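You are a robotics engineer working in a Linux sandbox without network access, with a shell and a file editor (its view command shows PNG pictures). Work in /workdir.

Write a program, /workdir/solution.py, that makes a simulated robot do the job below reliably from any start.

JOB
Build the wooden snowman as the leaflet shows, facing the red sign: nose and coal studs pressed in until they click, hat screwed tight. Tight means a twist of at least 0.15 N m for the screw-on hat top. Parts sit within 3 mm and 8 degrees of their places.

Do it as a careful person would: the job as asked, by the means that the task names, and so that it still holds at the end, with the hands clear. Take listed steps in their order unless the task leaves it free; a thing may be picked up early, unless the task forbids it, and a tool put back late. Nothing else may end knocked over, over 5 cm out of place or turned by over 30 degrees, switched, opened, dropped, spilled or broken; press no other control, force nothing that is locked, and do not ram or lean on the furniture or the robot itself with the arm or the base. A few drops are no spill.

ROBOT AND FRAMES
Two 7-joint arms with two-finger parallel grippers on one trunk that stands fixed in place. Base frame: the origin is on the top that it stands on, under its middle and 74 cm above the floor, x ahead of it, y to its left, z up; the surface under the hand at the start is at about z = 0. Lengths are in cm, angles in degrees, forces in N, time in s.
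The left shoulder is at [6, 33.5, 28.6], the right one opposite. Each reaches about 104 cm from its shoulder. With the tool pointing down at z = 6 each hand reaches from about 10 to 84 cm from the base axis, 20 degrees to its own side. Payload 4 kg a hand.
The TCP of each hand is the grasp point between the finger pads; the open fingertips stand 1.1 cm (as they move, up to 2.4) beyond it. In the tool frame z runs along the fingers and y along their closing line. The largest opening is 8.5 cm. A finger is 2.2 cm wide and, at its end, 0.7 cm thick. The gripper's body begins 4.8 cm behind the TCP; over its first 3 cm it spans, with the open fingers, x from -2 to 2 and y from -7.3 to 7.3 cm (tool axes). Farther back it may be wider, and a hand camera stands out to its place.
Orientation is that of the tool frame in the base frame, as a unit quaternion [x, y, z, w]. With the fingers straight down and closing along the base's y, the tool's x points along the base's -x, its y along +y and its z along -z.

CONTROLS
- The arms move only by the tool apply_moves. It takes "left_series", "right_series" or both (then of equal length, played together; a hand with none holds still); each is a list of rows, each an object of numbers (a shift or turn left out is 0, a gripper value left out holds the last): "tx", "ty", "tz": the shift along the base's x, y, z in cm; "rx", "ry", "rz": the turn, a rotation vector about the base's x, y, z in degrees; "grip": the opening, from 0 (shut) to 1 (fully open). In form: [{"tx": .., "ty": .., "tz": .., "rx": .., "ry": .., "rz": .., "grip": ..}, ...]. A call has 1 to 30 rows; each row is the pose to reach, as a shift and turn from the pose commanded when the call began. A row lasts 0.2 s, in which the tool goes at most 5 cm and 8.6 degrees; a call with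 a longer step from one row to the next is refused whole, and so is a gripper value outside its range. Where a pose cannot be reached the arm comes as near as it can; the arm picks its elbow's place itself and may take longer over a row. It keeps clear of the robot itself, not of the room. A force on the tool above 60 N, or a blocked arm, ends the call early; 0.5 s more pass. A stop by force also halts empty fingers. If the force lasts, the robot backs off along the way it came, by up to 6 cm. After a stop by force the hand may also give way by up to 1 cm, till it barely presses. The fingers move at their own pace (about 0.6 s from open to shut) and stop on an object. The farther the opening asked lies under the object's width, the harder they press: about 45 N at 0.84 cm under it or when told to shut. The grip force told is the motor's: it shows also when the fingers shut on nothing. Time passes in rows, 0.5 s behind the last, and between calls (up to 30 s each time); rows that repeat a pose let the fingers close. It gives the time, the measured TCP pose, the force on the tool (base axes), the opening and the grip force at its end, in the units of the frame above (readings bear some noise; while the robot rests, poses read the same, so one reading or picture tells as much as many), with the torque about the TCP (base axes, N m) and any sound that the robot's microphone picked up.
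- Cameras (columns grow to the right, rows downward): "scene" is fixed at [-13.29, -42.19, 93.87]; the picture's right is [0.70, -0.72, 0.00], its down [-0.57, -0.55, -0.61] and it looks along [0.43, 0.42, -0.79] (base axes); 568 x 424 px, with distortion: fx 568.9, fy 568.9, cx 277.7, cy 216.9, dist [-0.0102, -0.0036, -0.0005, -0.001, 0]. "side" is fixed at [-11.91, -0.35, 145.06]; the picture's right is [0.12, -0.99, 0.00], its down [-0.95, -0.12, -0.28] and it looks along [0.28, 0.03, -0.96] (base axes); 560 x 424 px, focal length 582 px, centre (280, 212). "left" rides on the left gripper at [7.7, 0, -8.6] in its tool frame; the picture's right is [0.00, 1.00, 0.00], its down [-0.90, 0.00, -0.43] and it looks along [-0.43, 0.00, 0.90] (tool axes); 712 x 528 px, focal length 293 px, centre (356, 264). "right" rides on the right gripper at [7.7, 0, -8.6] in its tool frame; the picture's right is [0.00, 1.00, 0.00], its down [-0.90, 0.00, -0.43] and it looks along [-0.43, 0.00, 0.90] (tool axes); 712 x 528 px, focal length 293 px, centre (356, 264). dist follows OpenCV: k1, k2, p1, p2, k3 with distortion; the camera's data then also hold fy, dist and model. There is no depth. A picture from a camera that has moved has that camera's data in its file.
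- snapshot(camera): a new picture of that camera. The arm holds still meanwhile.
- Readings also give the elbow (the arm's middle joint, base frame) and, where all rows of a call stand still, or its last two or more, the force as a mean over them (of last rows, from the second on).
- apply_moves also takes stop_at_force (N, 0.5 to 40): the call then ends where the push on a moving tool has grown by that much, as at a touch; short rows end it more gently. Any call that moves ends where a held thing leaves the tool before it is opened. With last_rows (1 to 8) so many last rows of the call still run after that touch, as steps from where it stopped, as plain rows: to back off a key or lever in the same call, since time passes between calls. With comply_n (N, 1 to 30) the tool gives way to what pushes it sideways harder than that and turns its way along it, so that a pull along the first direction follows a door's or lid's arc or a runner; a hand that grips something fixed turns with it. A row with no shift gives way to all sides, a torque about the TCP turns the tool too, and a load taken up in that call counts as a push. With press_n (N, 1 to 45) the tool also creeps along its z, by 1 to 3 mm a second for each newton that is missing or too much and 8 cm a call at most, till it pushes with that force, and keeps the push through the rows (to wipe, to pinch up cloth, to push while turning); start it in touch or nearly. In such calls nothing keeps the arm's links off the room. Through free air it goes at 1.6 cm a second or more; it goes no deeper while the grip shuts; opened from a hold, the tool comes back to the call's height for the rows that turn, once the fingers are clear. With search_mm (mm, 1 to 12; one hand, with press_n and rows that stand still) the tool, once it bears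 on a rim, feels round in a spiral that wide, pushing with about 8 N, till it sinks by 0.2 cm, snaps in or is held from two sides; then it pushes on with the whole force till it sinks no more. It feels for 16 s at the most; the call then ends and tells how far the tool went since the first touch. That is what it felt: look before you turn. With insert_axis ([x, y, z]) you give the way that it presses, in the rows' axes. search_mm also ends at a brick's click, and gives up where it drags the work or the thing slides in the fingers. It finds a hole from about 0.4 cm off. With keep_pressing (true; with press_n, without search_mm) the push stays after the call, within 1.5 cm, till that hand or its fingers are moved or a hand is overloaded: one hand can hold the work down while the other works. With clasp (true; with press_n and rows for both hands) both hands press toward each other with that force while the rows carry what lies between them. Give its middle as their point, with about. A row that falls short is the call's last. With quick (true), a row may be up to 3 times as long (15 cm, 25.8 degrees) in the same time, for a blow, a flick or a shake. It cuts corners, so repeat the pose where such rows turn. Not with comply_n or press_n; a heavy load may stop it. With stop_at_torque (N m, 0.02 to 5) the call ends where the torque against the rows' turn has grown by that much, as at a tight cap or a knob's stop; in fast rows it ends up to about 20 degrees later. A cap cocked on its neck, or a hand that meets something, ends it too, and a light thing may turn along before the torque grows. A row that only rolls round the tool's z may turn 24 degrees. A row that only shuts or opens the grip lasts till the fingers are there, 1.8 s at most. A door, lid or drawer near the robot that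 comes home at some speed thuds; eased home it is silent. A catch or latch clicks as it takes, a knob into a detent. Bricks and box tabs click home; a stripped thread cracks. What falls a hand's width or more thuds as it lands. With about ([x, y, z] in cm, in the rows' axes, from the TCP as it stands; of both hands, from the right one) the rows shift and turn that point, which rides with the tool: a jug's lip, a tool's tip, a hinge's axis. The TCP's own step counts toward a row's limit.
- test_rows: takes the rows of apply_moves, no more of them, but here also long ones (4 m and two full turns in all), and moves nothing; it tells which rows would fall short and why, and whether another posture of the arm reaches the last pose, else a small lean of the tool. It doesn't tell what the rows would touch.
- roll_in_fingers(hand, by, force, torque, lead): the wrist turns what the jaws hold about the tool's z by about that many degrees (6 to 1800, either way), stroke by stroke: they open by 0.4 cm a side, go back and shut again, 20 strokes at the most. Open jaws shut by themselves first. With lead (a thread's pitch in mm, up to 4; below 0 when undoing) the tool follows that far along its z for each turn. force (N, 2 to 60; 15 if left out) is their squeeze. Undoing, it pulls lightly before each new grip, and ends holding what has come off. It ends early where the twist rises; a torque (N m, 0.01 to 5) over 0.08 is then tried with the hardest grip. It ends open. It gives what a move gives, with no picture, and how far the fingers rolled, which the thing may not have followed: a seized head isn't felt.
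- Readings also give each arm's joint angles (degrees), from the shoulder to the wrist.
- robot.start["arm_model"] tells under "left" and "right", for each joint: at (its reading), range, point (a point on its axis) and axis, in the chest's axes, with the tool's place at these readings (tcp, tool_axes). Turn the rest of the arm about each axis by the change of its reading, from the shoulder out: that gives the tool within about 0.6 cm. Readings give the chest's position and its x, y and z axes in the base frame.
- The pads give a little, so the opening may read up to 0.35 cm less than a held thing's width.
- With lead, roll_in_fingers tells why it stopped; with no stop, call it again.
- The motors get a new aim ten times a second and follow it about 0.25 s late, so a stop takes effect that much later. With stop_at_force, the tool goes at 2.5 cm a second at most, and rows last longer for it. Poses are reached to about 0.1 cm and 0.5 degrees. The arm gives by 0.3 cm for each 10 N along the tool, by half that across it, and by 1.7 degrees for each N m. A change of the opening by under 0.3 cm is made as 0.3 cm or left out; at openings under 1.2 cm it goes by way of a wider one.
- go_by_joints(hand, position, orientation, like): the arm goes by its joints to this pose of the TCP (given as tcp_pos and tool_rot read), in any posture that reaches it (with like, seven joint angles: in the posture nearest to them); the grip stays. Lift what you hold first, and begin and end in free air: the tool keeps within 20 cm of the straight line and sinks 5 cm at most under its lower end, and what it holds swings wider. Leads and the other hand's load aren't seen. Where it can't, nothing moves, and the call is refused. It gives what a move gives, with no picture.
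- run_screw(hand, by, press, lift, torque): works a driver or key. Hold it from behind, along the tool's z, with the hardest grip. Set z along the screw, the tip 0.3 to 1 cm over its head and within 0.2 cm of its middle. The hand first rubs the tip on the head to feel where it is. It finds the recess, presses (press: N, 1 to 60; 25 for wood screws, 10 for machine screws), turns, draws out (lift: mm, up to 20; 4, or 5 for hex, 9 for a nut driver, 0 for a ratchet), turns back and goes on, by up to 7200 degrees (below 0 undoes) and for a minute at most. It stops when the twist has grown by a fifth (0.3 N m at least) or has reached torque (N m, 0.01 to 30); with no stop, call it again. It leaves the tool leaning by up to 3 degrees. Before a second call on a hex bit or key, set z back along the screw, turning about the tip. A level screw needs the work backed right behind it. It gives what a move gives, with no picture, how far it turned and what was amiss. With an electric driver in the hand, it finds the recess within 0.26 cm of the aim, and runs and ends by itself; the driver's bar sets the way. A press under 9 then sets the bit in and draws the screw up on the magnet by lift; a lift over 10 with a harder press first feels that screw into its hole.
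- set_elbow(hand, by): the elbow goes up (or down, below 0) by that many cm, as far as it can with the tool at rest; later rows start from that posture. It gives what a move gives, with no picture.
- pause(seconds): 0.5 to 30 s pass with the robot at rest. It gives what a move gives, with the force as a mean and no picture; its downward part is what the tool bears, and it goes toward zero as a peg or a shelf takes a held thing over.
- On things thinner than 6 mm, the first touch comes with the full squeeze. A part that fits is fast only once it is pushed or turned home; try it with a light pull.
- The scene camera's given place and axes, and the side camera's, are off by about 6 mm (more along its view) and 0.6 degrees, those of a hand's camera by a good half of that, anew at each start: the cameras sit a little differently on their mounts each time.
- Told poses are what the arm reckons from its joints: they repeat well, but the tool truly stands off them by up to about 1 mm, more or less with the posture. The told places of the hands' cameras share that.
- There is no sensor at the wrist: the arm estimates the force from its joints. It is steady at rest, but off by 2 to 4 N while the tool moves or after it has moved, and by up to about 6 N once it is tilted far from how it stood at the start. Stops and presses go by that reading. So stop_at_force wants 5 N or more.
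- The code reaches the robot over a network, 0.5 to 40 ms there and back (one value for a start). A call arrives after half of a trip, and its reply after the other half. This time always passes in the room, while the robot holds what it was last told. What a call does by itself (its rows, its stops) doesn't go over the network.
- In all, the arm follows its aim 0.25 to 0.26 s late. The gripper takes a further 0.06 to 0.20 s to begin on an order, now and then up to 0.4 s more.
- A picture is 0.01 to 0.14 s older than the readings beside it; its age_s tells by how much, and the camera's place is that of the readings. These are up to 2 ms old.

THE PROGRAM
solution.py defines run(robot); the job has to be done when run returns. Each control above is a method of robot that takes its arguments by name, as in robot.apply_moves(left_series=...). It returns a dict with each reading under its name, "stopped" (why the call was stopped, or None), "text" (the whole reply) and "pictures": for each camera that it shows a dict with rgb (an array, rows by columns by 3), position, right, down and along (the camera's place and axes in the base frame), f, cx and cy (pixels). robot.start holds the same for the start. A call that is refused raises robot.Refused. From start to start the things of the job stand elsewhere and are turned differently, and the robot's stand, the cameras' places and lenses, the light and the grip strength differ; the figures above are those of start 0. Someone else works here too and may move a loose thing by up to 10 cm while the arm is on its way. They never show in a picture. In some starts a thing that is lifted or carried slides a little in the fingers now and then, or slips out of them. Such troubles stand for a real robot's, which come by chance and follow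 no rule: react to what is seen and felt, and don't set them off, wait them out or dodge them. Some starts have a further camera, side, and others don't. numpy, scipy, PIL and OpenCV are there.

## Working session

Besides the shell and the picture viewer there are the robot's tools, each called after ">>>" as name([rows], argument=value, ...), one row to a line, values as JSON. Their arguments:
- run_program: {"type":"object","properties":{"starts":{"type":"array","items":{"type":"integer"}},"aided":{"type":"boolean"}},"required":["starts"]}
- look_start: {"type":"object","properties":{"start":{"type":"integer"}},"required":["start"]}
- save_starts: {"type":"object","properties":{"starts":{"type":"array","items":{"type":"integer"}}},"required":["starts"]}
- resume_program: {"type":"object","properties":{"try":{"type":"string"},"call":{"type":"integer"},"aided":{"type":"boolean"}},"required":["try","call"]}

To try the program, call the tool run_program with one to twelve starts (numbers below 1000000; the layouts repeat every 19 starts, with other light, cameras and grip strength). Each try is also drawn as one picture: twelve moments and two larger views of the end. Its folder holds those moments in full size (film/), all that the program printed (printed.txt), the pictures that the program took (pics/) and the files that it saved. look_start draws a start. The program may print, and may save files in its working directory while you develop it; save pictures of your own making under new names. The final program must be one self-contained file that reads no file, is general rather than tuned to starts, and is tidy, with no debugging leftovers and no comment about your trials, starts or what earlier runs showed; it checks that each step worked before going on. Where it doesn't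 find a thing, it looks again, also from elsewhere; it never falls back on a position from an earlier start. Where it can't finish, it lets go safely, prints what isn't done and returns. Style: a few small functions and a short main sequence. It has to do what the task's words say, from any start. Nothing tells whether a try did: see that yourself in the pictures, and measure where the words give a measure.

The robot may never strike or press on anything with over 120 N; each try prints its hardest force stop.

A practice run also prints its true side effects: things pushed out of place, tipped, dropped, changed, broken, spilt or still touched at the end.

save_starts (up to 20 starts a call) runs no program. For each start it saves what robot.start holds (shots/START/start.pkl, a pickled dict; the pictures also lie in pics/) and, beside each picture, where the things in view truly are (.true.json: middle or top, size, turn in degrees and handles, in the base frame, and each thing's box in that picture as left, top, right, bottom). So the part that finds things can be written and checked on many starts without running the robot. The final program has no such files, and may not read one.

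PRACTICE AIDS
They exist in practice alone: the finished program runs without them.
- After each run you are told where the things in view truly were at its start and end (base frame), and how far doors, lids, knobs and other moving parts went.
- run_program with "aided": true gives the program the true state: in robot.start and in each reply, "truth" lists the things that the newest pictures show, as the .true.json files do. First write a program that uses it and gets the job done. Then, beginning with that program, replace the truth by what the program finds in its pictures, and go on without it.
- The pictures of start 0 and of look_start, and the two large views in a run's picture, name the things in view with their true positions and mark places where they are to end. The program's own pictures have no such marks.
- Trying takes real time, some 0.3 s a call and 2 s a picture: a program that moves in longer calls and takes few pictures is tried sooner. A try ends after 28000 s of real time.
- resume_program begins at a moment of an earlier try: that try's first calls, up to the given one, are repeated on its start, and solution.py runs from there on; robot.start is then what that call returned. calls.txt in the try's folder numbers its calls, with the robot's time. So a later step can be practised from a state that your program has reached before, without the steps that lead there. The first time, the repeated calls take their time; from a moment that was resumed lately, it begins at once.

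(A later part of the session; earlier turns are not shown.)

```bash
cd /workdir/src; cat g_plan.py c_kit.py
```

```text
# ---------------------------------------------------------------- planning moves

Way = namedtuple('Way', 'value arm index path joints')
# Where a part is to go, from what way off, whether its roll is free, and whether the other hand needs room there.
Goal = namedtuple('Goal', 'pose way any_roll helped', defaults=[False])
ROLLS = turn(Z, np.arange(0, 360, 7.5))
VIEWS = np.concatenate([ROLLS[::2] @ lean(0, tilt) for tilt in range(-90, 60, 15)])
# Where a point may show to a hand's camera: ahead, between the open fingers, or to a side; and what each costs.
SIGHTS, SIGHT_COSTS = unit([[-.2, 0, 1], [-.62, 0, 1], [-.25, .7, 1], [-.25, -.7, 1]]), np.array([0, .15, .3, .3])
HOVER, LIFT = 8.0, 3.5
SPARE, LOOSE = 1.4, 0.8


def parking(arm):
    pose = shift(10, 62 * SIDE[arm.hand], 38) @ lean(-90 * SIDE[arm.hand], 0)
    return pose, posture(arm.hand, pose, 0, False)[0]


def is_parked(arm):
    return norm(arm.pose[:3, 3] - parking(arm)[0][:3, 3]) < 2


def approach(tools, way):
    """Straight paths that end at these tool poses and begin that far away."""
    shares = np.linspace(1, 0, min(int(norm(way, axis=-1).max() / 1.2), 8) + 2)
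    return shift(shares[:, None] * np.reshape(way, (-1, 1, 3))) @ tools[:, None]


def rate(cell, arm, paths, widths, skip=()):
    """For each path of tool poses: how roomy and easy it is (up to 1; below 0: impossible), and its first posture."""
    spheres = cell.obstacles(arm, skip, planning=True)
    near = spheres[norm(spheres[:, :3] - paths[:, -1, :3, 3].mean(0), axis=1) - spheres[:, 3] < 55]
    merit, joints = np.ones(len(paths)), np.zeros((len(paths), 7))
    for tools in paths.swapaxes(0, 1)[::-1]:
        for width in widths:
            able = merit > 0
            room, height = hand_gaps(tools[able], width, near)
            tips, rest = room[:, :4].min(1), np.minimum(room, height)[:, 4:].min(1)
            clear = (tips > 0.08) & (rest > 0.15) & (height.min(1) > 0.08)
            value = 0.4 * np.minimum(tips / 0.8, 1) + 0.6 * np.minimum(rest / 1.8, 1)
            merit[able] = np.minimum(merit[able], np.where(clear, value, -1))
    able = merit > 0
    if able.any():
        few = np.unique(np.linspace(0, paths.shape[1] - 1, 4).round().astype(int))
        ease, joints[able] = best_postures(arm.hand, paths[able][:, few], spheres, arm.joints)
        merit[able] = np.where(ease > 0, (merit[able] + ease) / 2, -1)
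    return merit, joints


def crossing(cell, arm, tools):
    """The cost of reaching across the table, and past the other arm while that is at work."""
    wrists, other = tools[:, :3] @ [0, 0, -HAND, 1], cell.other(arm)
    cost = 0.005 * np.maximum(-SIDE[arm.hand] * heading((wrists - shoulder(arm.hand)).T) - 45, 0)
    past = SIDE[arm.hand] * (apply(other.pose, -HAND * Z)[1] - wrists[:, 1]) + 25
    return cost + 0.025 * np.maximum(past, 0) * cell.is_busy(other)


def pick_best(cell, arm, paths, merit, joints, costs):
    value = merit - costs - crossing(cell, arm, paths[:, -1]) - 0.07 * is_parked(arm)
    value = value + cell.chance.normal(0, 0.015 + cell.daring, len(merit))
    index = np.argmax(np.where(merit > 0, value, -np.inf))
    return [Way(value[index], arm, index, paths[index], joints[index])] if merit[index] > 0 else []


def best_of(ways):
    return max(ways, key=lambda way: way.value, default=None)


def best_way(cell, paths, widths, skip=(), costs=0, arms=None):
    """The best arm and path among these; None if none is possible."""
    return best_of([way for arm in arms or cell.arms
                    for way in pick_best(cell, arm, paths, *rate(cell, arm, paths, widths, skip), costs)])


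def grips(name, pose, hold, tilt):
    """Tool poses in a part's frame, all round its axis; the first comes from above, its fingertips off the ground."""
    yaw, plumb = heading(-pose[2, :2] * np.sign(tilt + 0.1)), angle(pose[:3, 2], Z)
    tilt = np.sign(tilt) * plumb if abs(abs(tilt) - plumb) < 8 else tilt
    tool = pose @ shift(0, 0, hold.height) @ lean(yaw, tilt)
    spare, side, down = tool[2, 3] - max(lowest(name, pose), 0) - hold.ledge - 0.13, abs(tool[2, 0]), -tool[2, 2]
    if down < 0.3:
        return None
    edge = PAD if side < 0.05 else np.clip((spare - hold.depth * down) / side, min(spare / (side + down), PAD), PAD)
    depth = min(hold.depth, (spare - edge * side) / down)
    if min(edge, depth) < 0.18:
        return None
    return ROLLS @ inv(pose) @ tool @ shift(np.sign(tool[2, 0]) * (PAD - edge), 0, depth - fingertip(hold.width))


def lift_of(part):
    """The way that a part is lifted: out of its hole, or straight up."""
    return LIFT * (part.pose[:3, 2] if isinstance(part.base, Thing) else Z)


def delivering(cell, arm, tools, goal):
    """The paths on which these tool poses bring a part to its goal, and their costs."""
    barring = np.maximum(SIDE[arm.hand] * tools[:, 1, 2] - 0.15, 0)
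    return approach(tools, goal.way), crossing(cell, arm, tools) + 2 * barring * goal.helped


def delivery_merit(cell, arm, around, goal, hold, skip):
    """How well an arm can bring a part to its goal with each of these grips; below 0: not at all."""
    paths, costs = delivering(cell, arm, goal.pose @ around, goal)
    merit = rate(cell, arm, paths, (hold.width, hold.width + LOOSE), skip)[0]
    return np.where((merit > 0) & (costs < 0.7), np.maximum(merit - costs, 0.01), -1)


def plan_transfer(cell, part, goal, holds):
    """How to take a part so that it can be brought to a goal: the way to it, the grip and the hold."""
    name, pose, lift, best, cost = part.name, part.pose, lift_of(part), None, 0
    for hold, tilt in [(hold, tilt) for hold in holds for tilt in hold.tilts]:
        around = grips(name, pose, hold, tilt)
        if around is None or best and best[0].value > 0.9 - cost:
            continue
        level = abs((pose @ around)[:, 2, 1]) < 0.15
        tools, widths = pose @ around[level], (hold.width, min(hold.width + SPARE, OPEN))
        paths = np.concatenate([approach(tools, -HOVER * tools[:, :3, 2]), approach(tools, lift)[:, ::-1]], 1)
        for arm in cell.arms if level.any() else ():
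            merit, joints = rate(cell, arm, paths, widths, [name])
            if merit.max() > 0:
                ends = delivery_merit(cell, arm, around, goal, hold, [name])
                merit = np.minimum(merit, ends.max() if goal.any_roll else ends[level])
            for found in pick_best(cell, arm, paths, merit, joints, cost):
                if best is None or found.value > best[0].value:
                    best = found, around[level][found.index], hold
        cost += 0.08 * (best is not None)
    return best


def clearance(cell, arm, spheres, postures):
    """The room that the arm, the hand and its load have in each posture, and where TCP and wrist are."""
    tools, elbow, wrist = forward(arm.hand, postures)
    room, load = np.minimum(*hand_gaps(tools, arm.width, spheres)).min(1), cell.load(arm)
    room = np.minimum(room, arm_gap(arm.hand, tools, elbow, wrist, spheres) + 1)
    if load:
        body = placed(load.local, BODIES[kind(load.name)])
        centres = carried(tools, body[:, :3])
        room = np.minimum(room, (centres[..., 2] - body[:, 3]).min(1))
        for i, part in enumerate(centres):
            near = spheres[norm(spheres[:, :3] - part[0], axis=1) - spheres[:, 3] < 20]
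            gaps = norm(part[:, None] - near[:, :3], axis=-1) - near[:, 3] - body[:, 3:]
            room[i] = gaps.min(initial=room[i])
    return room, np.c_[tools[:, :3, 3], wrist / 3]


def between(corners, degrees):
    legs = [np.linspace(a, b, int((abs(b - a) * JOINT_EFFORT).max() / degrees) + 2)[1:]
            for a, b in zip(corners, corners[1:]) if abs(b - a).max() > 0.5]
    return np.vstack([corners[:1]] + legs)


def displaced(hand, joints, way, back=0):
    """The posture with the tool shifted and drawn back, as far as the arm gets."""
    for share in (1, 0.7, 0.4):
        pose = shift(share * way) @ forward(hand, joints)[0] @ shift(0, 0, -share * back)
        found = nearest_posture(hand, pose, joints) if norm(way) + back else None
        if found is not None and joint_margin(found) > 0:
            return found
    return joints


def arches(cell, arm, ends):
    """Ever higher ways between two postures; with a load, side steps are tried before more height."""
    places = forward(arm.hand, ends)[0][:, :3, 3]
    for height, attempt in itertools.product(range(3, 39, 5), range(8 if cell.load(arm) else 2)):
        tops = [displaced(arm.hand, end, max(height - place[2], 0) * Z, cell.chance.uniform(0, 6) * (attempt > 0))
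                for end, place in zip(ends, places)]
        middle = np.mean(tops, axis=0)
        aside = forward(arm.hand, np.array(tops))[0][:, :3, 3].mean(0) + cell.chance.normal(0, [11, 11, 2])
        middle = displaced(arm.hand, middle, (aside - forward(arm.hand, middle)[0][:3, 3]) * (attempt > 0))
        yield [ends[0], tops[0], middle, tops[1], ends[1]]


def grown_way(cell, arm, ends, is_free):
    """A way between two postures, by growing a tree of free moves from either end till they meet."""
    trees = [[ends[0]]], [[ends[1]]]
    for attempt in range(400):
        order = trees[::1 if attempt % 2 else -1]
        target = order[0][cell.chance.integers(len(order[0]))][-1] + cell.chance.normal(0, 6, 7)
        target = displaced(arm.hand, target, cell.chance.normal(0, 10, 3) + 4 * Z, cell.chance.uniform(0, 8))
        tips = []
        for tree in order:
            branch = min(tree, key=lambda branch: abs(branch[-1] - target) @ JOINT_EFFORT)
            line = between([branch[-1], target], 2.5)
            reached = np.cumprod(is_free(line)).sum()
            tips.append(branch + [line[max(reached - 1, 0)]])
            tree += tips[-1:] * int(reached > 2)
            met, target = reached == len(line), tips[-1][-1]
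        if met:
            first, last = tips[::1 if attempt % 2 else -1]
            return first + last[-2::-1]
    raise Trouble(f'there is no free way for the {arm.hand} arm')


def route(cell, arm, joints):
    """Postures that lead to these joint angles clear of everything; near both ends the room may be less."""
    start, spheres = nearest_posture(arm.hand, arm.pose, arm.joints), cell.obstacles(arm)
    ends = np.array([arm.joints if start is None else start, joints])
    rooms, places = clearance(cell, arm, spheres, ends)

    def is_free(postures, wanted=1.2):
        room, where = clearance(cell, arm, spheres, postures)
        needed = np.minimum((rooms + 0.1 * norm(where[:, None] - places, axis=-1)).min(1) - 0.2, wanted)
        return (room > needed) & (joint_margin(postures) > min(joint_margin(ends[0]), -4) - 1)

    for corners in arches(cell, arm, ends):
        if is_free(between(corners, 2.5), 1.8).all():
            return corners
    log('   tree search')  # DEBUG
    corners, short = grown_way(cell, arm, ends, is_free), []
    while corners:
        farthest = next((i for i in range(len(corners) - 1, 1, -1) if is_free(between(corners[:i + 1:i], 2.5)).all()), 1)
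        short, corners = short + corners[:1], corners[farthest:]
    return short


def drive(cell, arm, corners):
    """Follows a route in hops, short ones with a load."""
    for joints in between(corners, 20 if cell.load(arm) else 55)[1:]:
        arm.hop(forward(arm.hand, joints)[0], joints)


def park(cell, arm):
    """Takes an arm out of the way; if the other one bars its way, that one goes first."""
    if is_parked(arm):
        return
    try:
        corners = route(cell, arm, parking(arm)[1])
    except Trouble:
        drive(cell, cell.other(arm), route(cell, cell.other(arm), parking(cell.other(arm))[1]))
        corners = route(cell, arm, parking(arm)[1])
    drive(cell, arm, corners)


def reach(cell, way, width, purpose):
    """Brings an arm to the start of a way, the other one parked, and notes where it will go and how it gets out."""
    if way is None:
        raise Trouble(f'there is no way {purpose}')
    arm, empty = way.arm, cell.load(way.arm) is None
    if not cell.is_busy(cell.other(arm)):
        park(cell, cell.other(arm))
    if empty:
        arm.fingers(min(width, arm.width))
    drive(cell, arm, route(cell, arm, way.joints))
    if norm(arm.pose[:3, 3] - way.path[0, :3, 3]) > 0.5:
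        arm.move(way.path[0])
    if empty:
        arm.fingers(width)
    ahead = [nearest_posture(arm.hand, tool, arm.joints) for tool in way.path[[len(way.path) // 2, -1]]]
    arm.way_out, arm.course = (way.path[0, :3, 3], width), [joints for joints in ahead if joints is not None]
    return arm


def back_out(cell, arm):
    """Withdraws a hand the way that it came, opened unless it carries something. A load that sticks is let go."""
    (place, width), arm.way_out, arm.course = arm.way_out or (None, 0), None, []
    arm.ease()
    if place is None or cell.load(arm) and any(arm.step(place - arm.pose[:3, 3], touch=9) for _ in range(2)):
        return
    if cell.load(arm):
        cell.eyes.forget(cell.load(arm).name)
    arm.fingers(max(width, arm.width))
    if norm(place - arm.pose[:3, 3]) > 0.5:
        arm.step(place - arm.pose[:3, 3], speed=8)


def view(cell, point, directions, distance, arms=None):
    """Brings a free hand to where its camera sees a point from about one of these directions; returns its arm."""
    arms = arms or [arm for arm in cell.arms if not cell.is_busy(arm)]
    sights, turns = np.divmod(np.arange(len(SIGHTS) * len(VIEWS)), len(VIEWS))
    tools = shift(point) @ VIEWS[turns] @ shift(-CAMERA - distance * SIGHTS[sights])
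    backs = unit(tools[:, :3] @ [*CAMERA, 1] - point)
    off = np.arccos(np.clip((backs @ unit(np.reshape(directions, (-1, 3))).T).max(1), -1, 1))
    spheres = cell.obstacles(arms[0], planning=True)
    spheres = spheres[norm(spheres[:, :3] - point, axis=1) - spheres[:, 3] < distance]
    hidden = sum((norm(point + far * backs[:, None] - spheres[:, :3], axis=-1) < spheres[:, 3]).any(1)
                 for far in np.geomspace(3.5, distance, 9))
    costs = 2 * off ** 2 + 0.2 * hidden + SIGHT_COSTS[sights]
    for tried in np.array_split(np.argsort(costs), 3):
        if way := best_way(cell, approach(tools[tried], Z / 2), [2, OPEN], costs=costs[tried], arms=arms):
            break
    arm = reach(cell, way, way and (OPEN if sights[tried[way.index]] == 1 else way.arm.width), 'to look there')
    arm.way_out, arm.course = None, []
    return arm
# ---------------------------------------------------------------- the kit

DISC, ROD, PLATE = 7.08, 18.6, 1.8
PITCH, TIGHT = 1.4, 0.22
BALLS = dict(big=(2.87, 5.4), middle=(2.48, 4.5), head=(2.08, 3.7))


def ball_profile(radius, height):
    z = radius * np.sin(np.linspace(-1, 1, 17) * np.arcsin(height / 2 / radius))
    return np.c_[z + height / 2, np.sqrt(radius ** 2 - z ** 2)].ravel()


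def socket(ball, yaw=0, up=0):
    """A place on a ball's skin, its z pointing out."""
    radius, height = BALLS[ball]
    return shift(0, 0, height / 2) @ turn(Z, yaw) @ turn(Y, 90 - up) @ shift(0, 0, radius)


# The convex pieces of each part: a colour, then height and radius in turn.
PROFILES = dict(
    stand=[('wood', 0, DISC, 1.6, DISC, PLATE, 6.9), ('steel', PLATE, .4, ROD - .15, .38, ROD, .25)],
    scarf=[('red', 0, 1.52, .2, 1.82, .45, 1.89, .7, 1.82, .9, 1.52)],
    brim=[('black', 0, 2.25, .4, 2.25), ('red', .4, 1.26, 1.1, 1.28)],
    hat=[('black', 0, 1.28, 2.4, 1.41)],
    stud=[('wood', 0, .3, 1, .3), ('black', 1, .7, 1.8, .7, 2, .5)],
    nose=[('wood', 0, .3, 1.1, .3), ('orange', 1.1, .62, 1.9, .62, 3.6, .1)],
    tree=[('brown', 0, .3, 2, .3), ('fir', 2, 1.58, 3.4, .8), ('fir', 3.4, 1.15, 4.9, .5), ('fir', 4.9, .8, 7.1, .02)],
    twig=[('brown', 0, .3, 3.9, .3), ('white', 3.9, .58, 4.4, .58), ('fir', 4.4, .55, 4.7, .7, 5.2, .76, 5.7, .7, 6.1, .2)],
    broom=[('wood', 0, .3, 5.3, .3), ('straw', 5.3, .35, 7, .72, 8.8, .87)],
    **{name: [('white', *ball_profile(*size))] for name, size in BALLS.items()})

# Where a part can be gripped, and at what tilts of the tool from its axis, the better ones first.
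Hold = namedtuple('Hold', 'height width depth tilts ledge', defaults=[0])
STEEP = (0, -20, 20, -35, 35, -50, 50, -65, 65)
FLAT = (-80, 80, -100, 100, -120, 120, -140, 140)
HOLDS = dict(
    stand=[Hold(16.5, .8, 1, STEEP[:5])],
    big=[Hold(2.7, 5.7, 1.3, (42, -57, 50, -65, 35, 60, 0) + FLAT)],
    middle=[Hold(2.25, 4.9, 1.3, (42, -57, 50, -65, 35, -48, 60, 0) + FLAT)],
    head=[Hold(1.85, 4.1, 1.2, STEEP + FLAT)],
    scarf=[Hold(.45, 3.75, .35, STEEP + FLAT + (180,))],
    brim=[Hold(.85, 2.55, .35, STEEP, ledge=.37), Hold(.2, 4.5, .5, STEEP + FLAT)],
    hat=[Hold(1.6, 2.8, 1, (0,)), Hold(1.2, 2.8, .8, STEEP[1:] + FLAT)],
    stud=[Hold(2.3, 1.4, .6, (-90, 90)), Hold(1.5, 1.4, .5, (-60, 60, -35, 35, -120, 120, -140, 140))],
    nose=[Hold(2.35, 1.25, .5, (-104, 104)), Hold(1.5, 1.25, .5, (-80, 80, -130, 130, -60, 60))],
    tree=[Hold(2.6, 3.1, .95, STEEP + FLAT[:4])],
    twig=[Hold(5.2, 1.4, .7, STEEP + FLAT[:4])],
    broom=[Hold(7.8, 1.65, .9, STEEP + FLAT[:4])])

# How far from upright the parts rest on the table, the better way first.
RESTS = dict(stand=(0,), big=(0, 90), middle=(0, 90), head=(0, 90), scarf=(0,), brim=(0, 50), hat=(0, 90),
             stud=(90,), nose=(104,), tree=(0, 108), twig=(85,), broom=(86,))
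# How far from upright they may come to lie when they have fallen.
FALLS = dict(scarf=(0, 60), brim=(0, 50, 140, 180), hat=(0, 90), stud=(90, 115, 180), nose=(104, 75, 0), tree=(0, 55, 108),
             twig=(0, 85), broom=(0, 86))

# The leaflet's steps in their order: what each part goes on, where, and how far it slides to get there.
Seat = namedtuple('Seat', 'base pose depth')
SEATS = {name: Seat('stand', shift(0, 0, z), ROD - z)
         for name, z in dict(big=PLATE, middle=7.2, scarf=11.7, head=12.6, brim=16.3, hat=17.4).items()}
ON_ROD, ON_BOARD = tuple(SEATS), ('twig', 'broom')
SEATS.update(
    stud1=Seat('big', socket('big') @ shift(.04, 0, -1.03), 1.03),
    stud2=Seat('middle', socket('middle') @ shift(.04, 0, -1.03), 1.03),
    nose=Seat('head', socket('head') @ shift(.04, 0, -1.03), 1.03),
    broom=Seat('stand', shift(1.5, 5, .4), 1.4),
    tree=Seat('stand', shift(-.6, -5, .6), 1.2),
    twig1=Seat('middle', socket('middle', 90, 35) @ shift(0, 0, -1.4), 1.4),
    twig2=Seat('middle', socket('middle', -90, 35) @ shift(0, 0, -1.4), 1.4))
PUSH_FITS = ('stud1', 'stud2', 'nose')
FASTENED, PARTS = ('hat', *PUSH_FITS), ('stand', *SEATS)


def kind(name):
    return name.rstrip('12')


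def length(name):
    return PROFILES[kind(name)][-1][-2]


def ring(radius, z, count):
    around = np.linspace(0, 2 * np.pi, count, endpoint=False)
    return np.c_[radius * np.cos(around), radius * np.sin(around), np.full(count, z)]


def filling(profile):
    """Spheres that about fill a turned piece."""
    heights, radii = np.reshape(profile, (-1, 2)).T
    size = min(radii.max(), np.ptp(heights) / 2, .9)
    spheres = []
    for z in np.linspace(heights[0] + size, heights[-1] - size, int(np.ptp(heights) / size - .5)):
        radius = np.interp(z, heights, radii)
        spheres.append([0, 0, z, min(radius, 1.1 * size)])
        for r in np.arange(radius - size, .1, -1.4 * size):
            spheres += [[*point, 1.1 * size] for point in ring(r, z, int(5 * r / size) + 4)]
    return np.array(spheres)


def slab(pose, length, width, radius):
    reach = length / 2 - radius, width / 2 - radius
    rows = np.linspace(-reach[1], reach[1], int(width / radius / 1.5) + 1)
    return placed(pose, np.vstack([chain([-reach[0], y, 0], [reach[0], y, 0], 1.1 * radius, 1.5 * radius) for y in rows]))


LEAFLET = turn(X, 63) @ shift(0, 14.85, 0)
BODIES = {name: np.vstack([filling(piece[1:]) for piece in pieces]) for name, pieces in PROFILES.items()}
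BODIES.update({name: np.array([[0, 0, height / 2, radius]]) for name, (radius, height) in BALLS.items()})
BODIES.update(board=slab(shift(0, 0, .9), 21.2, 10.6, .9),
              leaflet=np.vstack([slab(LEAFLET @ shift(0, 0, -1.2), 43.5, 31, 1.5), chain([-16, 13, 5], [16, 13, 5], 6)]))


def lowest(name, pose):
    """The height of a part's lowest point."""
    heights, radii = np.concatenate([piece[1:] for piece in PROFILES.get(kind(name), [(0, 0, 0)])]).reshape(-1, 2).T
    return pose[..., 2, 3] + (heights * pose[..., 2, 2:3] - radii * norm(pose[..., :2, 2:3], axis=-2)).min(-1)


def grounded(name, pose, level=0):
    """A part's pose, raised or lowered so that it rests at that level."""
    return shift(np.multiply.outer(level - lowest(name, pose), Z)) @ pose
```

```bash
cd /workdir/src; cat f_3eyes.py e_cell.py d_arm.py
```

```text
# ---------------------------------------------------------------- keeping track of things

THINGS = ('stand', 'board', 'leaflet', *BALLS, 'brim', 'scarf', 'hat', 'tree', 'broom', 'twig1', 'twig2', 'nose',
          'stud1', 'stud2')
PICTURES_NEEDED = dict(stand=2, board=6, leaflet=6)
ROUGHNESS = dict(leaflet=.4, board=.05, broom=.08, twig=.06, scarf=.05, tree=.05, brim=.04)


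def point_motion(pose, points):
    """How points that ride on a pose move with its six small shifts and turns."""
    axes = pose[:3, :3].T
    swing = np.radians(np.cross(axes, points[:, None] - pose[:3, 3]))
    return np.concatenate([np.broadcast_to(axes, swing.shape), swing], 1)


def nudged(pose, change):
    return pose @ pose_of(change[:3], Rotation.from_rotvec(change[3:], degrees=True).as_matrix())


class Filter:
    """A Kalman filter over the poses of all things, the cameras' mounts and the arms' errors, fed by outlines."""

    def __init__(self, cell):
        self.cell, self.matches = cell, {name: [] for name in THINGS}
        self.lenses = {arm: Lens(arm) for arm in cell.arms}
        keys = [*cell.arms, *SIDE, *THINGS]
        self.slots = {key: slice(6 * i, 6 * i + 6) for i, key in enumerate(keys)}
        self.doubt = np.zeros((6 * len(keys), 6 * len(keys)))
        for lens in self.lenses.values():
            self.loosen(lens, lens.pose, (.3, .3, .45, .35, .35, .35))

    def slot(self, node):
        return self.slots[getattr(node, 'name', node)]

    def roll_doubt(self, thing):
        return np.sqrt(abs(np.diag(self.doubt)[self.slot(thing)][5]))

    def reset(self, node):
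        self.doubt[self.slot(node)] = self.doubt[:, self.slot(node)] = 0

    def loosen(self, node, frame, spread):
        """Admits that a pose may be off by so many cm and degrees along and about a frame's axes."""
        own = inv(node.pose) @ frame
        spread = np.c_[point_motion(own, np.zeros((1, 3)))[0], np.r_[np.zeros((3, 3)), own[:3, :3].T]].T * spread
        self.doubt[self.slot(node), self.slot(node)] += spread @ spread.T

    def shifts(self, picture, thing, points, out, is_round):
        """How far each point moves outward in the picture with each of the unknowns; a round outline shows no roll."""
        camera, rows = picture.camera, np.zeros((len(points), len(self.doubt)))
        local = apply(inv(camera), points)
        across = np.c_[out, -(out * local[:, :2]).sum(1) / local[:, 2]] * picture.focus / local[:, 2:] @ camera[:3, :3].T
        links = [(picture.lens, camera, -1), (picture.arm, picture.tool @ picture.arm.local, -1)]
        axis = thing.pose[:3, 2]
        spin = is_round * (point_motion(thing.pose, points)[:, 5] * across).sum(1)
        while thing is not None:
            links.append((thing, thing.pose, 1))
            thing = thing.base
        for node, pose, sign in links:
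            motion = np.einsum('nkj,nj->nk', point_motion(pose, points), across)
            rows[:, self.slot(node)] += sign * (motion - np.outer(spin, np.r_[0, 0, 0, axis @ pose[:3, :3]]))
        return rows

    def measure(self, picture, index, change, share):
        """What one patch's edges tell, as normal equations; the patch as a whole may be a little off or swollen."""
        _, thing, piece, _ = picture.patches[index]
        points, pixels, out = picture.rim(index)
        if len(points) < 4:
            return 0
        rows = self.shifts(picture, thing, points, out, piece.facing is None and kind(thing.name) in PROFILES)
        unsure = (np.sqrt(abs((rows @ self.doubt * rows).sum(1))) + 1) * share
        rough = 0.25 + ROUGHNESS.get(kind(thing.name), 0.02) * picture.focus / norm(points[0] - picture.eye)
        gaps, plain = picture.edges(piece.colour, pixels, out, np.clip(2.5 * unsure + rough, 2, 16))
        trust = plain * (plain > 0.2) / (1 + (gaps / (0.4 + 0.6 * rough + unsure)) ** 2) ** 2
        self.matches[thing.name].extend((plain > 0.2) & (abs(gaps) < 1 + rough))
        full = np.c_[rows, gaps + rows @ change, 0.7 * rough * out, np.full(len(out), rough)] * np.sqrt(trust)[:, None] / 0.6
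        full = full.T @ full
        return full[:-3, :-3] - full[:-3, -3:] @ np.linalg.solve(full[-3:, -3:] + np.eye(3), full[-3:, :-3])

    def refine(self, picture, names):
        """Fits the outlines of these things to a picture's edges, and notes which points found their edge."""
        for arm, lens in self.lenses.items():
            if abs(picture.joints[arm] - lens.joints).max() > 12:
                self.reset(arm)
                arm.local, lens.joints = SAME, picture.joints[arm]
                self.loosen(arm, arm.pose, (.07, .07, .07, .1, .1, .1))
        size = len(self.doubt)
        change = np.zeros(size)
        picture.draw(self.cell)
        for share in (1, .7, .4, .2, .1):
            self.matches.update({name: [] for name in names})
            full = np.zeros((size + 1, size + 1))
            for index, patch in enumerate(picture.patches):
                if patch.thing and patch.thing.name in names:
                    full += self.measure(picture, index, change, share)
            doubt = np.linalg.solve(np.eye(size) + self.doubt @ full[:-1, :-1], self.doubt)
            step, change = doubt @ full[:-1, -1] - change, doubt @ full[:-1, -1]
            for node in (*self.cell.arms, *self.lenses.values(), *self.cell.things.values()):
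                node.local = nudged(node.local, step[self.slot(node)])
            picture.draw(self.cell)
        self.doubt = (doubt + doubt.T) / 2

    def fit(self, name):
        """The share of a thing's outline that found its edge in the last picture; 1 if little of it showed."""
        return np.mean(self.matches[name]) if len(self.matches[name]) > 15 else 1


class Lens(Thing):
    """A hand's camera, with the table's colour as it sees it and the posture that the arm's error was found in."""

    def __init__(self, arm):
        super().__init__(arm.hand, arm, MOUNT)
        self.table, self.joints = np.array([130, 165, 140]), np.full(7, np.inf)


class Eyes(Filter):
    """Finds the things, follows them from picture to picture, and notices when one is gone."""

    def __init__(self, cell):
        super().__init__(cell)
        self.pictures, self.lost, self.riders = [], {}, {}
        self.kit = {name: Thing(name, None, SAME) for name in THINGS}

    def put(self, name, base, local, roll_known=True):
        thing = self.cell.things[name] = self.kit[name]
        thing.base, thing.local = base, local
        self.lost.pop(name, None)
        self.cell.ghosts.pop(name, None)
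        self.reset(thing)
        self.unsettle(thing)
        self.loosen(thing, thing.pose, (0, 0, 0, 0, 0, 40 * (name in BALLS and not roll_known)))
        self.cell.things.update({rider: self.kit[rider] for rider in self.riders.pop(name, ())})

    def swap(self, name):
        """Lets a part and its twin change names if both lie loose, and tells whether they did."""
        twins = [thing for thing in self.cell.things.values() if kind(thing.name) == kind(name) and thing.base is None]
        for thing, local in zip(twins, [twin.local for twin in reversed(twins)]):
            self.put(thing.name, None, local, self.roll_doubt(thing) < 15)
        return len(twins) > 1

    def family(self, name):
        return [name] + [other for other, thing in self.cell.things.items() if thing.rides_on(self.kit[name])]

    def forget(self, name):
        """Notes a thing as lost; the arms still avoid its place. What is on it comes back with it."""
        if name in self.cell.things:
            self.lost[name], self.riders[name] = self.kit[name].pose[:3, 3], self.family(name)[1:]
            self.cell.fastened.discard(name)
            bodies = [self.cell.things.pop(each).body() for each in self.family(name)]
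            if not isinstance(self.kit[name].base, Arm):
                self.cell.ghosts[name] = np.vstack(bodies)

    def unsettle(self, thing):
        """Admits that a thing may have moved a little, in the ways that are open to it."""
        pose = thing.pose
        self.loosen(thing, pose, (0, 0, 0, 0, 0, 3 * (thing.name in BALLS or thing.name not in SEATS)))
        if isinstance(thing.base, Arm):
            self.loosen(thing, thing.base.pose @ shift(1.5 * Z), (.2, .02, .2, .5, 2, .5))
        elif thing.base is None:
            lying = abs(pose[2, 2]) < 0.995
            slack = 0.3 if thing.name in SEATS else 0.7
            self.loosen(thing, shift(pose[:3, 3]), (slack, slack, .15 * lying, 0, 0, 5 * lying))
            self.loosen(thing, pose, (0, 0, 0, 3 * lying, 3 * lying, 0))
        elif thing.name in ON_ROD:
            self.loosen(thing, pose, (.02, .02, .3 * (thing.name == 'hat'), 0, 0, 0))
        elif thing.name not in self.cell.fastened:
            self.loosen(thing, pose @ shift(0.7 * Z), (.02, .02, .2, 2, 2, 0))

    def stir(self, *names):
        """Admits that a touch may have moved the stand and these things."""
        for name, thing in self.cell.things.items():
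            if name in ('stand', *names):
                self.unsettle(thing)

    def is_amiss(self, picture, thing, expected):
        """Whether a thing isn't where it is thought to be; one that is expected there has to fit well."""
        shows, own, bare = picture.colouring(thing)
        if expected or self.fit(thing.name) < .5 or shows and bare > .5: log('     see', thing.name, '*' * expected, '%d %.2f %.2f' % (shows, own, bare), len(self.matches[thing.name]), '%.2f' % np.mean(self.matches[thing.name] or [0]))  # DEBUG
        pinned = thing.name in ON_ROD[:-1] and self.cell.is_seated(ON_ROD[ON_ROD.index(thing.name) + 1])
        if pinned or isinstance(thing.base, Arm):
            return not pinned and shows and own < 0.15 and bare > 0.3 and self.fit(thing.name) < 0.3
        sign_shows, red, _ = picture.colouring(thing, ['red'] * (thing.name == 'stand'))
        unlike = own < 0.35 or self.fit(thing.name) < 0.3 or sign_shows and red < 0.15
        return shows and (bare > 0.7 or expected and unlike)

    def look(self, arm, *expected):
        """Takes a picture and fits all things to it. What is amiss is sought anew, and raises Trouble."""
        picture = Picture(self.cell, arm, self.lenses[arm])
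        self.pictures = self.pictures[-7:] + [picture]
        expected += ('stand',) * any(map(self.cell.is_seated, expected))
        self.refine(picture, ('board', *PARTS))
        unfit = [name for name, thing in self.cell.things.items() if name in PARTS and self.fit(name) < 0.45
                 and (name in expected or norm(thing.pose[:3, 3] - picture.eye) < 35)]
        if unfit:
            log('     refit', *['%s %.2f' % (n, self.fit(n)) for n in unfit])  # DEBUG
            for name in 2 * unfit:
                self.unsettle(self.kit[name])
            self.refine(picture, {each for name in unfit for each in self.family(name)})
        amiss = [name for name, thing in self.cell.things.items() if self.is_amiss(picture, thing, name in expected)]
        for name in amiss:
            self.forget(name)
            if isinstance(self.kit[name].base, Arm):
                picture.draw(self.cell)
                self.put(name, self.kit[name].base, gripped([picture], self.kit[name]), roll_known=False)
        if amiss:
            self.find(1)
            raise Trouble(f'not where it should be: {", ".join(amiss)}')

    def is_missing(self, name):
        return name not in self.cell.things and not any(name in riders for riders in self.riders.values())

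    def find(self, count, enough=CONVINCING):
        """Seeks what is missing in the last so many pictures, the large things first. Mere hints are noted."""
        pictures = self.pictures[-count:]
        for name in [name for name in THINGS if count >= PICTURES_NEEDED.get(name, 1)]:
            missing = list(filter(self.is_missing, BALLS if name in BALLS else [name]))
            for picture in pictures if missing else ():
                picture.draw(self.cell)
            finds = {rival: locate(self.cell, pictures, rival, self.kit[rival].base is not None) for rival in missing}
            name = max(finds, key=lambda rival: finds[rival].merit, default=None)
            merit, pose, base = finds[name] if name else Find(0, None)
            if merit > enough:
                self.put(name, base, inv(base.pose) @ pose if base else pose, roll_known=False)
                for picture in sorted(pictures, key=lambda picture: norm(picture.eye - pose[:3, 3])):
                    self.refine(picture, self.family(name))
            elif merit > 0.4 * enough and count > 2:
                self.lost[name] = pose[:3, 3]

    def orient(self, ball, count):
        """Finds how a ball is turned from the last so many pictures, and tells whether that is sure."""
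        pose, sure = orientation(self.pictures[-count:], ball)
        if ball.base is None:
            pose = grounded(ball.name, pose, ground(self.cell, pose[None, :3, 3])[0])
        self.put(ball.name, ball.base, inv(ball.base.pose) @ pose if ball.base else pose, roll_known=sure)
        self.refine(self.pictures[-1], [ball.name])
        return sure
# ---------------------------------------------------------------- what is where

UNSEEN = np.vstack([slab(shift(30, 0, 7), 60, 120, 12), chain([66, -40, 14], [66, 60, 14], 14, 8)])


class Thing:
    """Something on the table (base None), in a hand or on another part."""

    def __init__(self, name, base, local):
        self.name, self.base, self.local = name, base, local

    @property
    def pose(self):
        return self.local if self.base is None else self.base.pose @ self.local

    def body(self):
        return placed(self.pose, BODIES[kind(self.name)])

    def offset(self):
        """Its pose against that which the leaflet asks for."""
        return inv(SEATS[self.name].pose) @ self.local

    def rides_on(self, other):
        return self.base is other or isinstance(self.base, Thing) and self.base.rides_on(other)


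class Cell:
    """The arms, the things that have been found, and how far the job has got."""

    def __init__(self, robot):
        self.robot = robot
        self.arms = [Arm(self, hand) for hand in SIDE]
        self.things, self.ghosts, self.clutter, self.site = {}, {}, UNSEEN, None
        self.fastened, self.inspected, self.setbacks = set(), False, Counter()
        self.chance, self.daring = np.random.default_rng(0), 0

    def other(self, arm):
        return self.arms[arm is self.arms[0]]

    def load(self, arm):
        return next((thing for thing in self.things.values() if thing.base is arm), None)

    def is_busy(self, arm):
        return arm.way_out is not None or self.load(arm) is not None

    def is_seated(self, name):
        return name in self.things and isinstance(self.things[name].base, Thing)

    def seat(self, name):
        return self.things[SEATS[name].base].pose @ SEATS[name].pose

    def obstacles(self, arm, skip=(), planning=False):
        """Spheres that an arm has to keep clear of. Plans count on the other arm being parked unless it is busy."""
        other = self.other(arm)
        postures = [other.joints, *other.course] if self.is_busy(other) or not planning else [parking(other)[1]]
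        spheres = [thing.body() for name, thing in self.things.items() if name not in skip and not thing.rides_on(arm)]
        for tool, elbow, wrist in zip(*forward(other.hand, np.array(postures))):
            spheres += [chain(shoulder(other.hand), elbow, 6.5, 4), chain(elbow, wrist, 6, 4),
                        chain(wrist, apply(tool, [0, 0, -12]), 6, 4), placed(tool, HAND_BODY)]
        return np.vstack([TRUNK, self.clutter, *self.ghosts.values(), *spheres])
# ---------------------------------------------------------------- one arm

class Arm:
    """Moves one arm from the pose that it reads, and raises Trouble where a move goes wrong."""

    def __init__(self, cell, hand):
        self.cell, self.robot, self.hand = cell, cell.robot, hand
        self.held_width = self.way_out = self.base = None
        self.course, self.attempts, self.leaning = [], 0, False
        self.bias = self.local = SAME
        self.miss = np.zeros(3)
        self.note(self.robot.start)

    @property
    def pose(self):
        return self.bias @ self.reading @ self.local

    def note(self, reply):
        def get(reading):
            return np.array(reply[f'{self.hand}_{reading}'])
        self.reply = reply
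        self.reading = pose_of(get('tcp_pos'), Rotation.from_quat(get('tool_rot')).as_matrix())
        self.joints, self.width = get('joint angles'), float(get('gripper_width'))

    def read(self, reply):
        """Notes the readings of both arms, and whether a hand has lost its load."""
        for arm in self.cell.arms:
            arm.note(reply)
        for arm in self.cell.arms:
            if arm.held_width is not None and arm.width < 0.6 * arm.held_width:
                arm.held_width = None
                raise Trouble('the part slipped out of the fingers')

    def rows(self, rows, **options):
        self.read(self.robot.apply_moves(**{f'{self.hand}_series': rows}, **options))

    def move(self, pose, speed=15, touch=None):
        """Goes straight to a pose, in cm a second. With touch (N) it tells whether it got there untouched.

        Rows count from the last order, so most of what the arm missed that by is not made up for again.
        """
        change = np.r_[pose[:3, 3] - self.pose[:3, 3] + 0.7 * self.miss, rotation_vector(pose @ inv(self.pose))]
        count = min(int(max(norm(change[:3]) / (0.2 * speed), norm(change[3:]) / 6)) + 1, 29)
        keys = 'tx', 'ty', 'tz', 'rx', 'ry', 'rz'
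        rows = [dict(zip(keys, (change * min(i / count, 1)).tolist())) for i in range(1, count + 2)]
        self.miss = np.zeros(3)
        self.rows(rows, **({'stop_at_force': touch} if touch else {}))
        if touch and self.reply['stopped']:
            return False
        self.check(pose)
        self.miss = np.clip(self.pose[:3, 3] - pose[:3, 3], -0.12, 0.12)
        return True

    def step(self, way, **options):
        return self.move(shift(way) @ self.pose, **options)

    def hop(self, pose, joints):
        """Goes to a pose by the joints, to keep the posture that was planned."""
        quaternion, self.miss = Rotation.from_matrix(pose[:3, :3]).as_quat(), np.zeros(3)
        try:
            self.read(self.robot.go_by_joints(hand=self.hand, position=pose[:3, 3].tolist(),
                                              orientation=quaternion.tolist(), like=joints.tolist()))
            self.check(pose)
        except self.robot.Refused:
            self.move(pose)

    def check(self, pose):
        if self.reply['stopped']:
            raise Trouble(f'the {self.hand} arm was stopped: {self.reply["stopped"]}')
        if differ(self.pose, pose, 1.6, 5):
            raise Trouble(f'the {self.hand} arm fell short')

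    def fingers(self, width):
        self.held_width = None
        if abs(min(width, OPEN) - self.width) > 0.25:
            self.rows([{'grip': min(width / OPEN, 1)}] * 2)

    def press(self, way, force, **options):
        self.rows([{}] * 3, press_n=force, insert_axis=unit(way).tolist(), **options)

    def lean_on(self, force):
        """Presses straight down, and keeps that up till ease is called."""
        self.leaning = True
        self.press(-Z, force, keep_pressing=True)

    def ease(self):
        if self.leaning:
            self.leaning = False
            self.rows([{'tz': 1}, {'tz': 2}, {'tz': 2}])

    def roll(self, degrees, torque):
        """Screws what lies between the fingers in, and tells whether the twist rose to that torque."""
        self.held_width = None
        self.read(self.robot.roll_in_fingers(hand=self.hand, by=degrees, force=15, torque=torque, lead=PITCH))
        return 'torque asked' in (self.reply['stopped'] or '')
```

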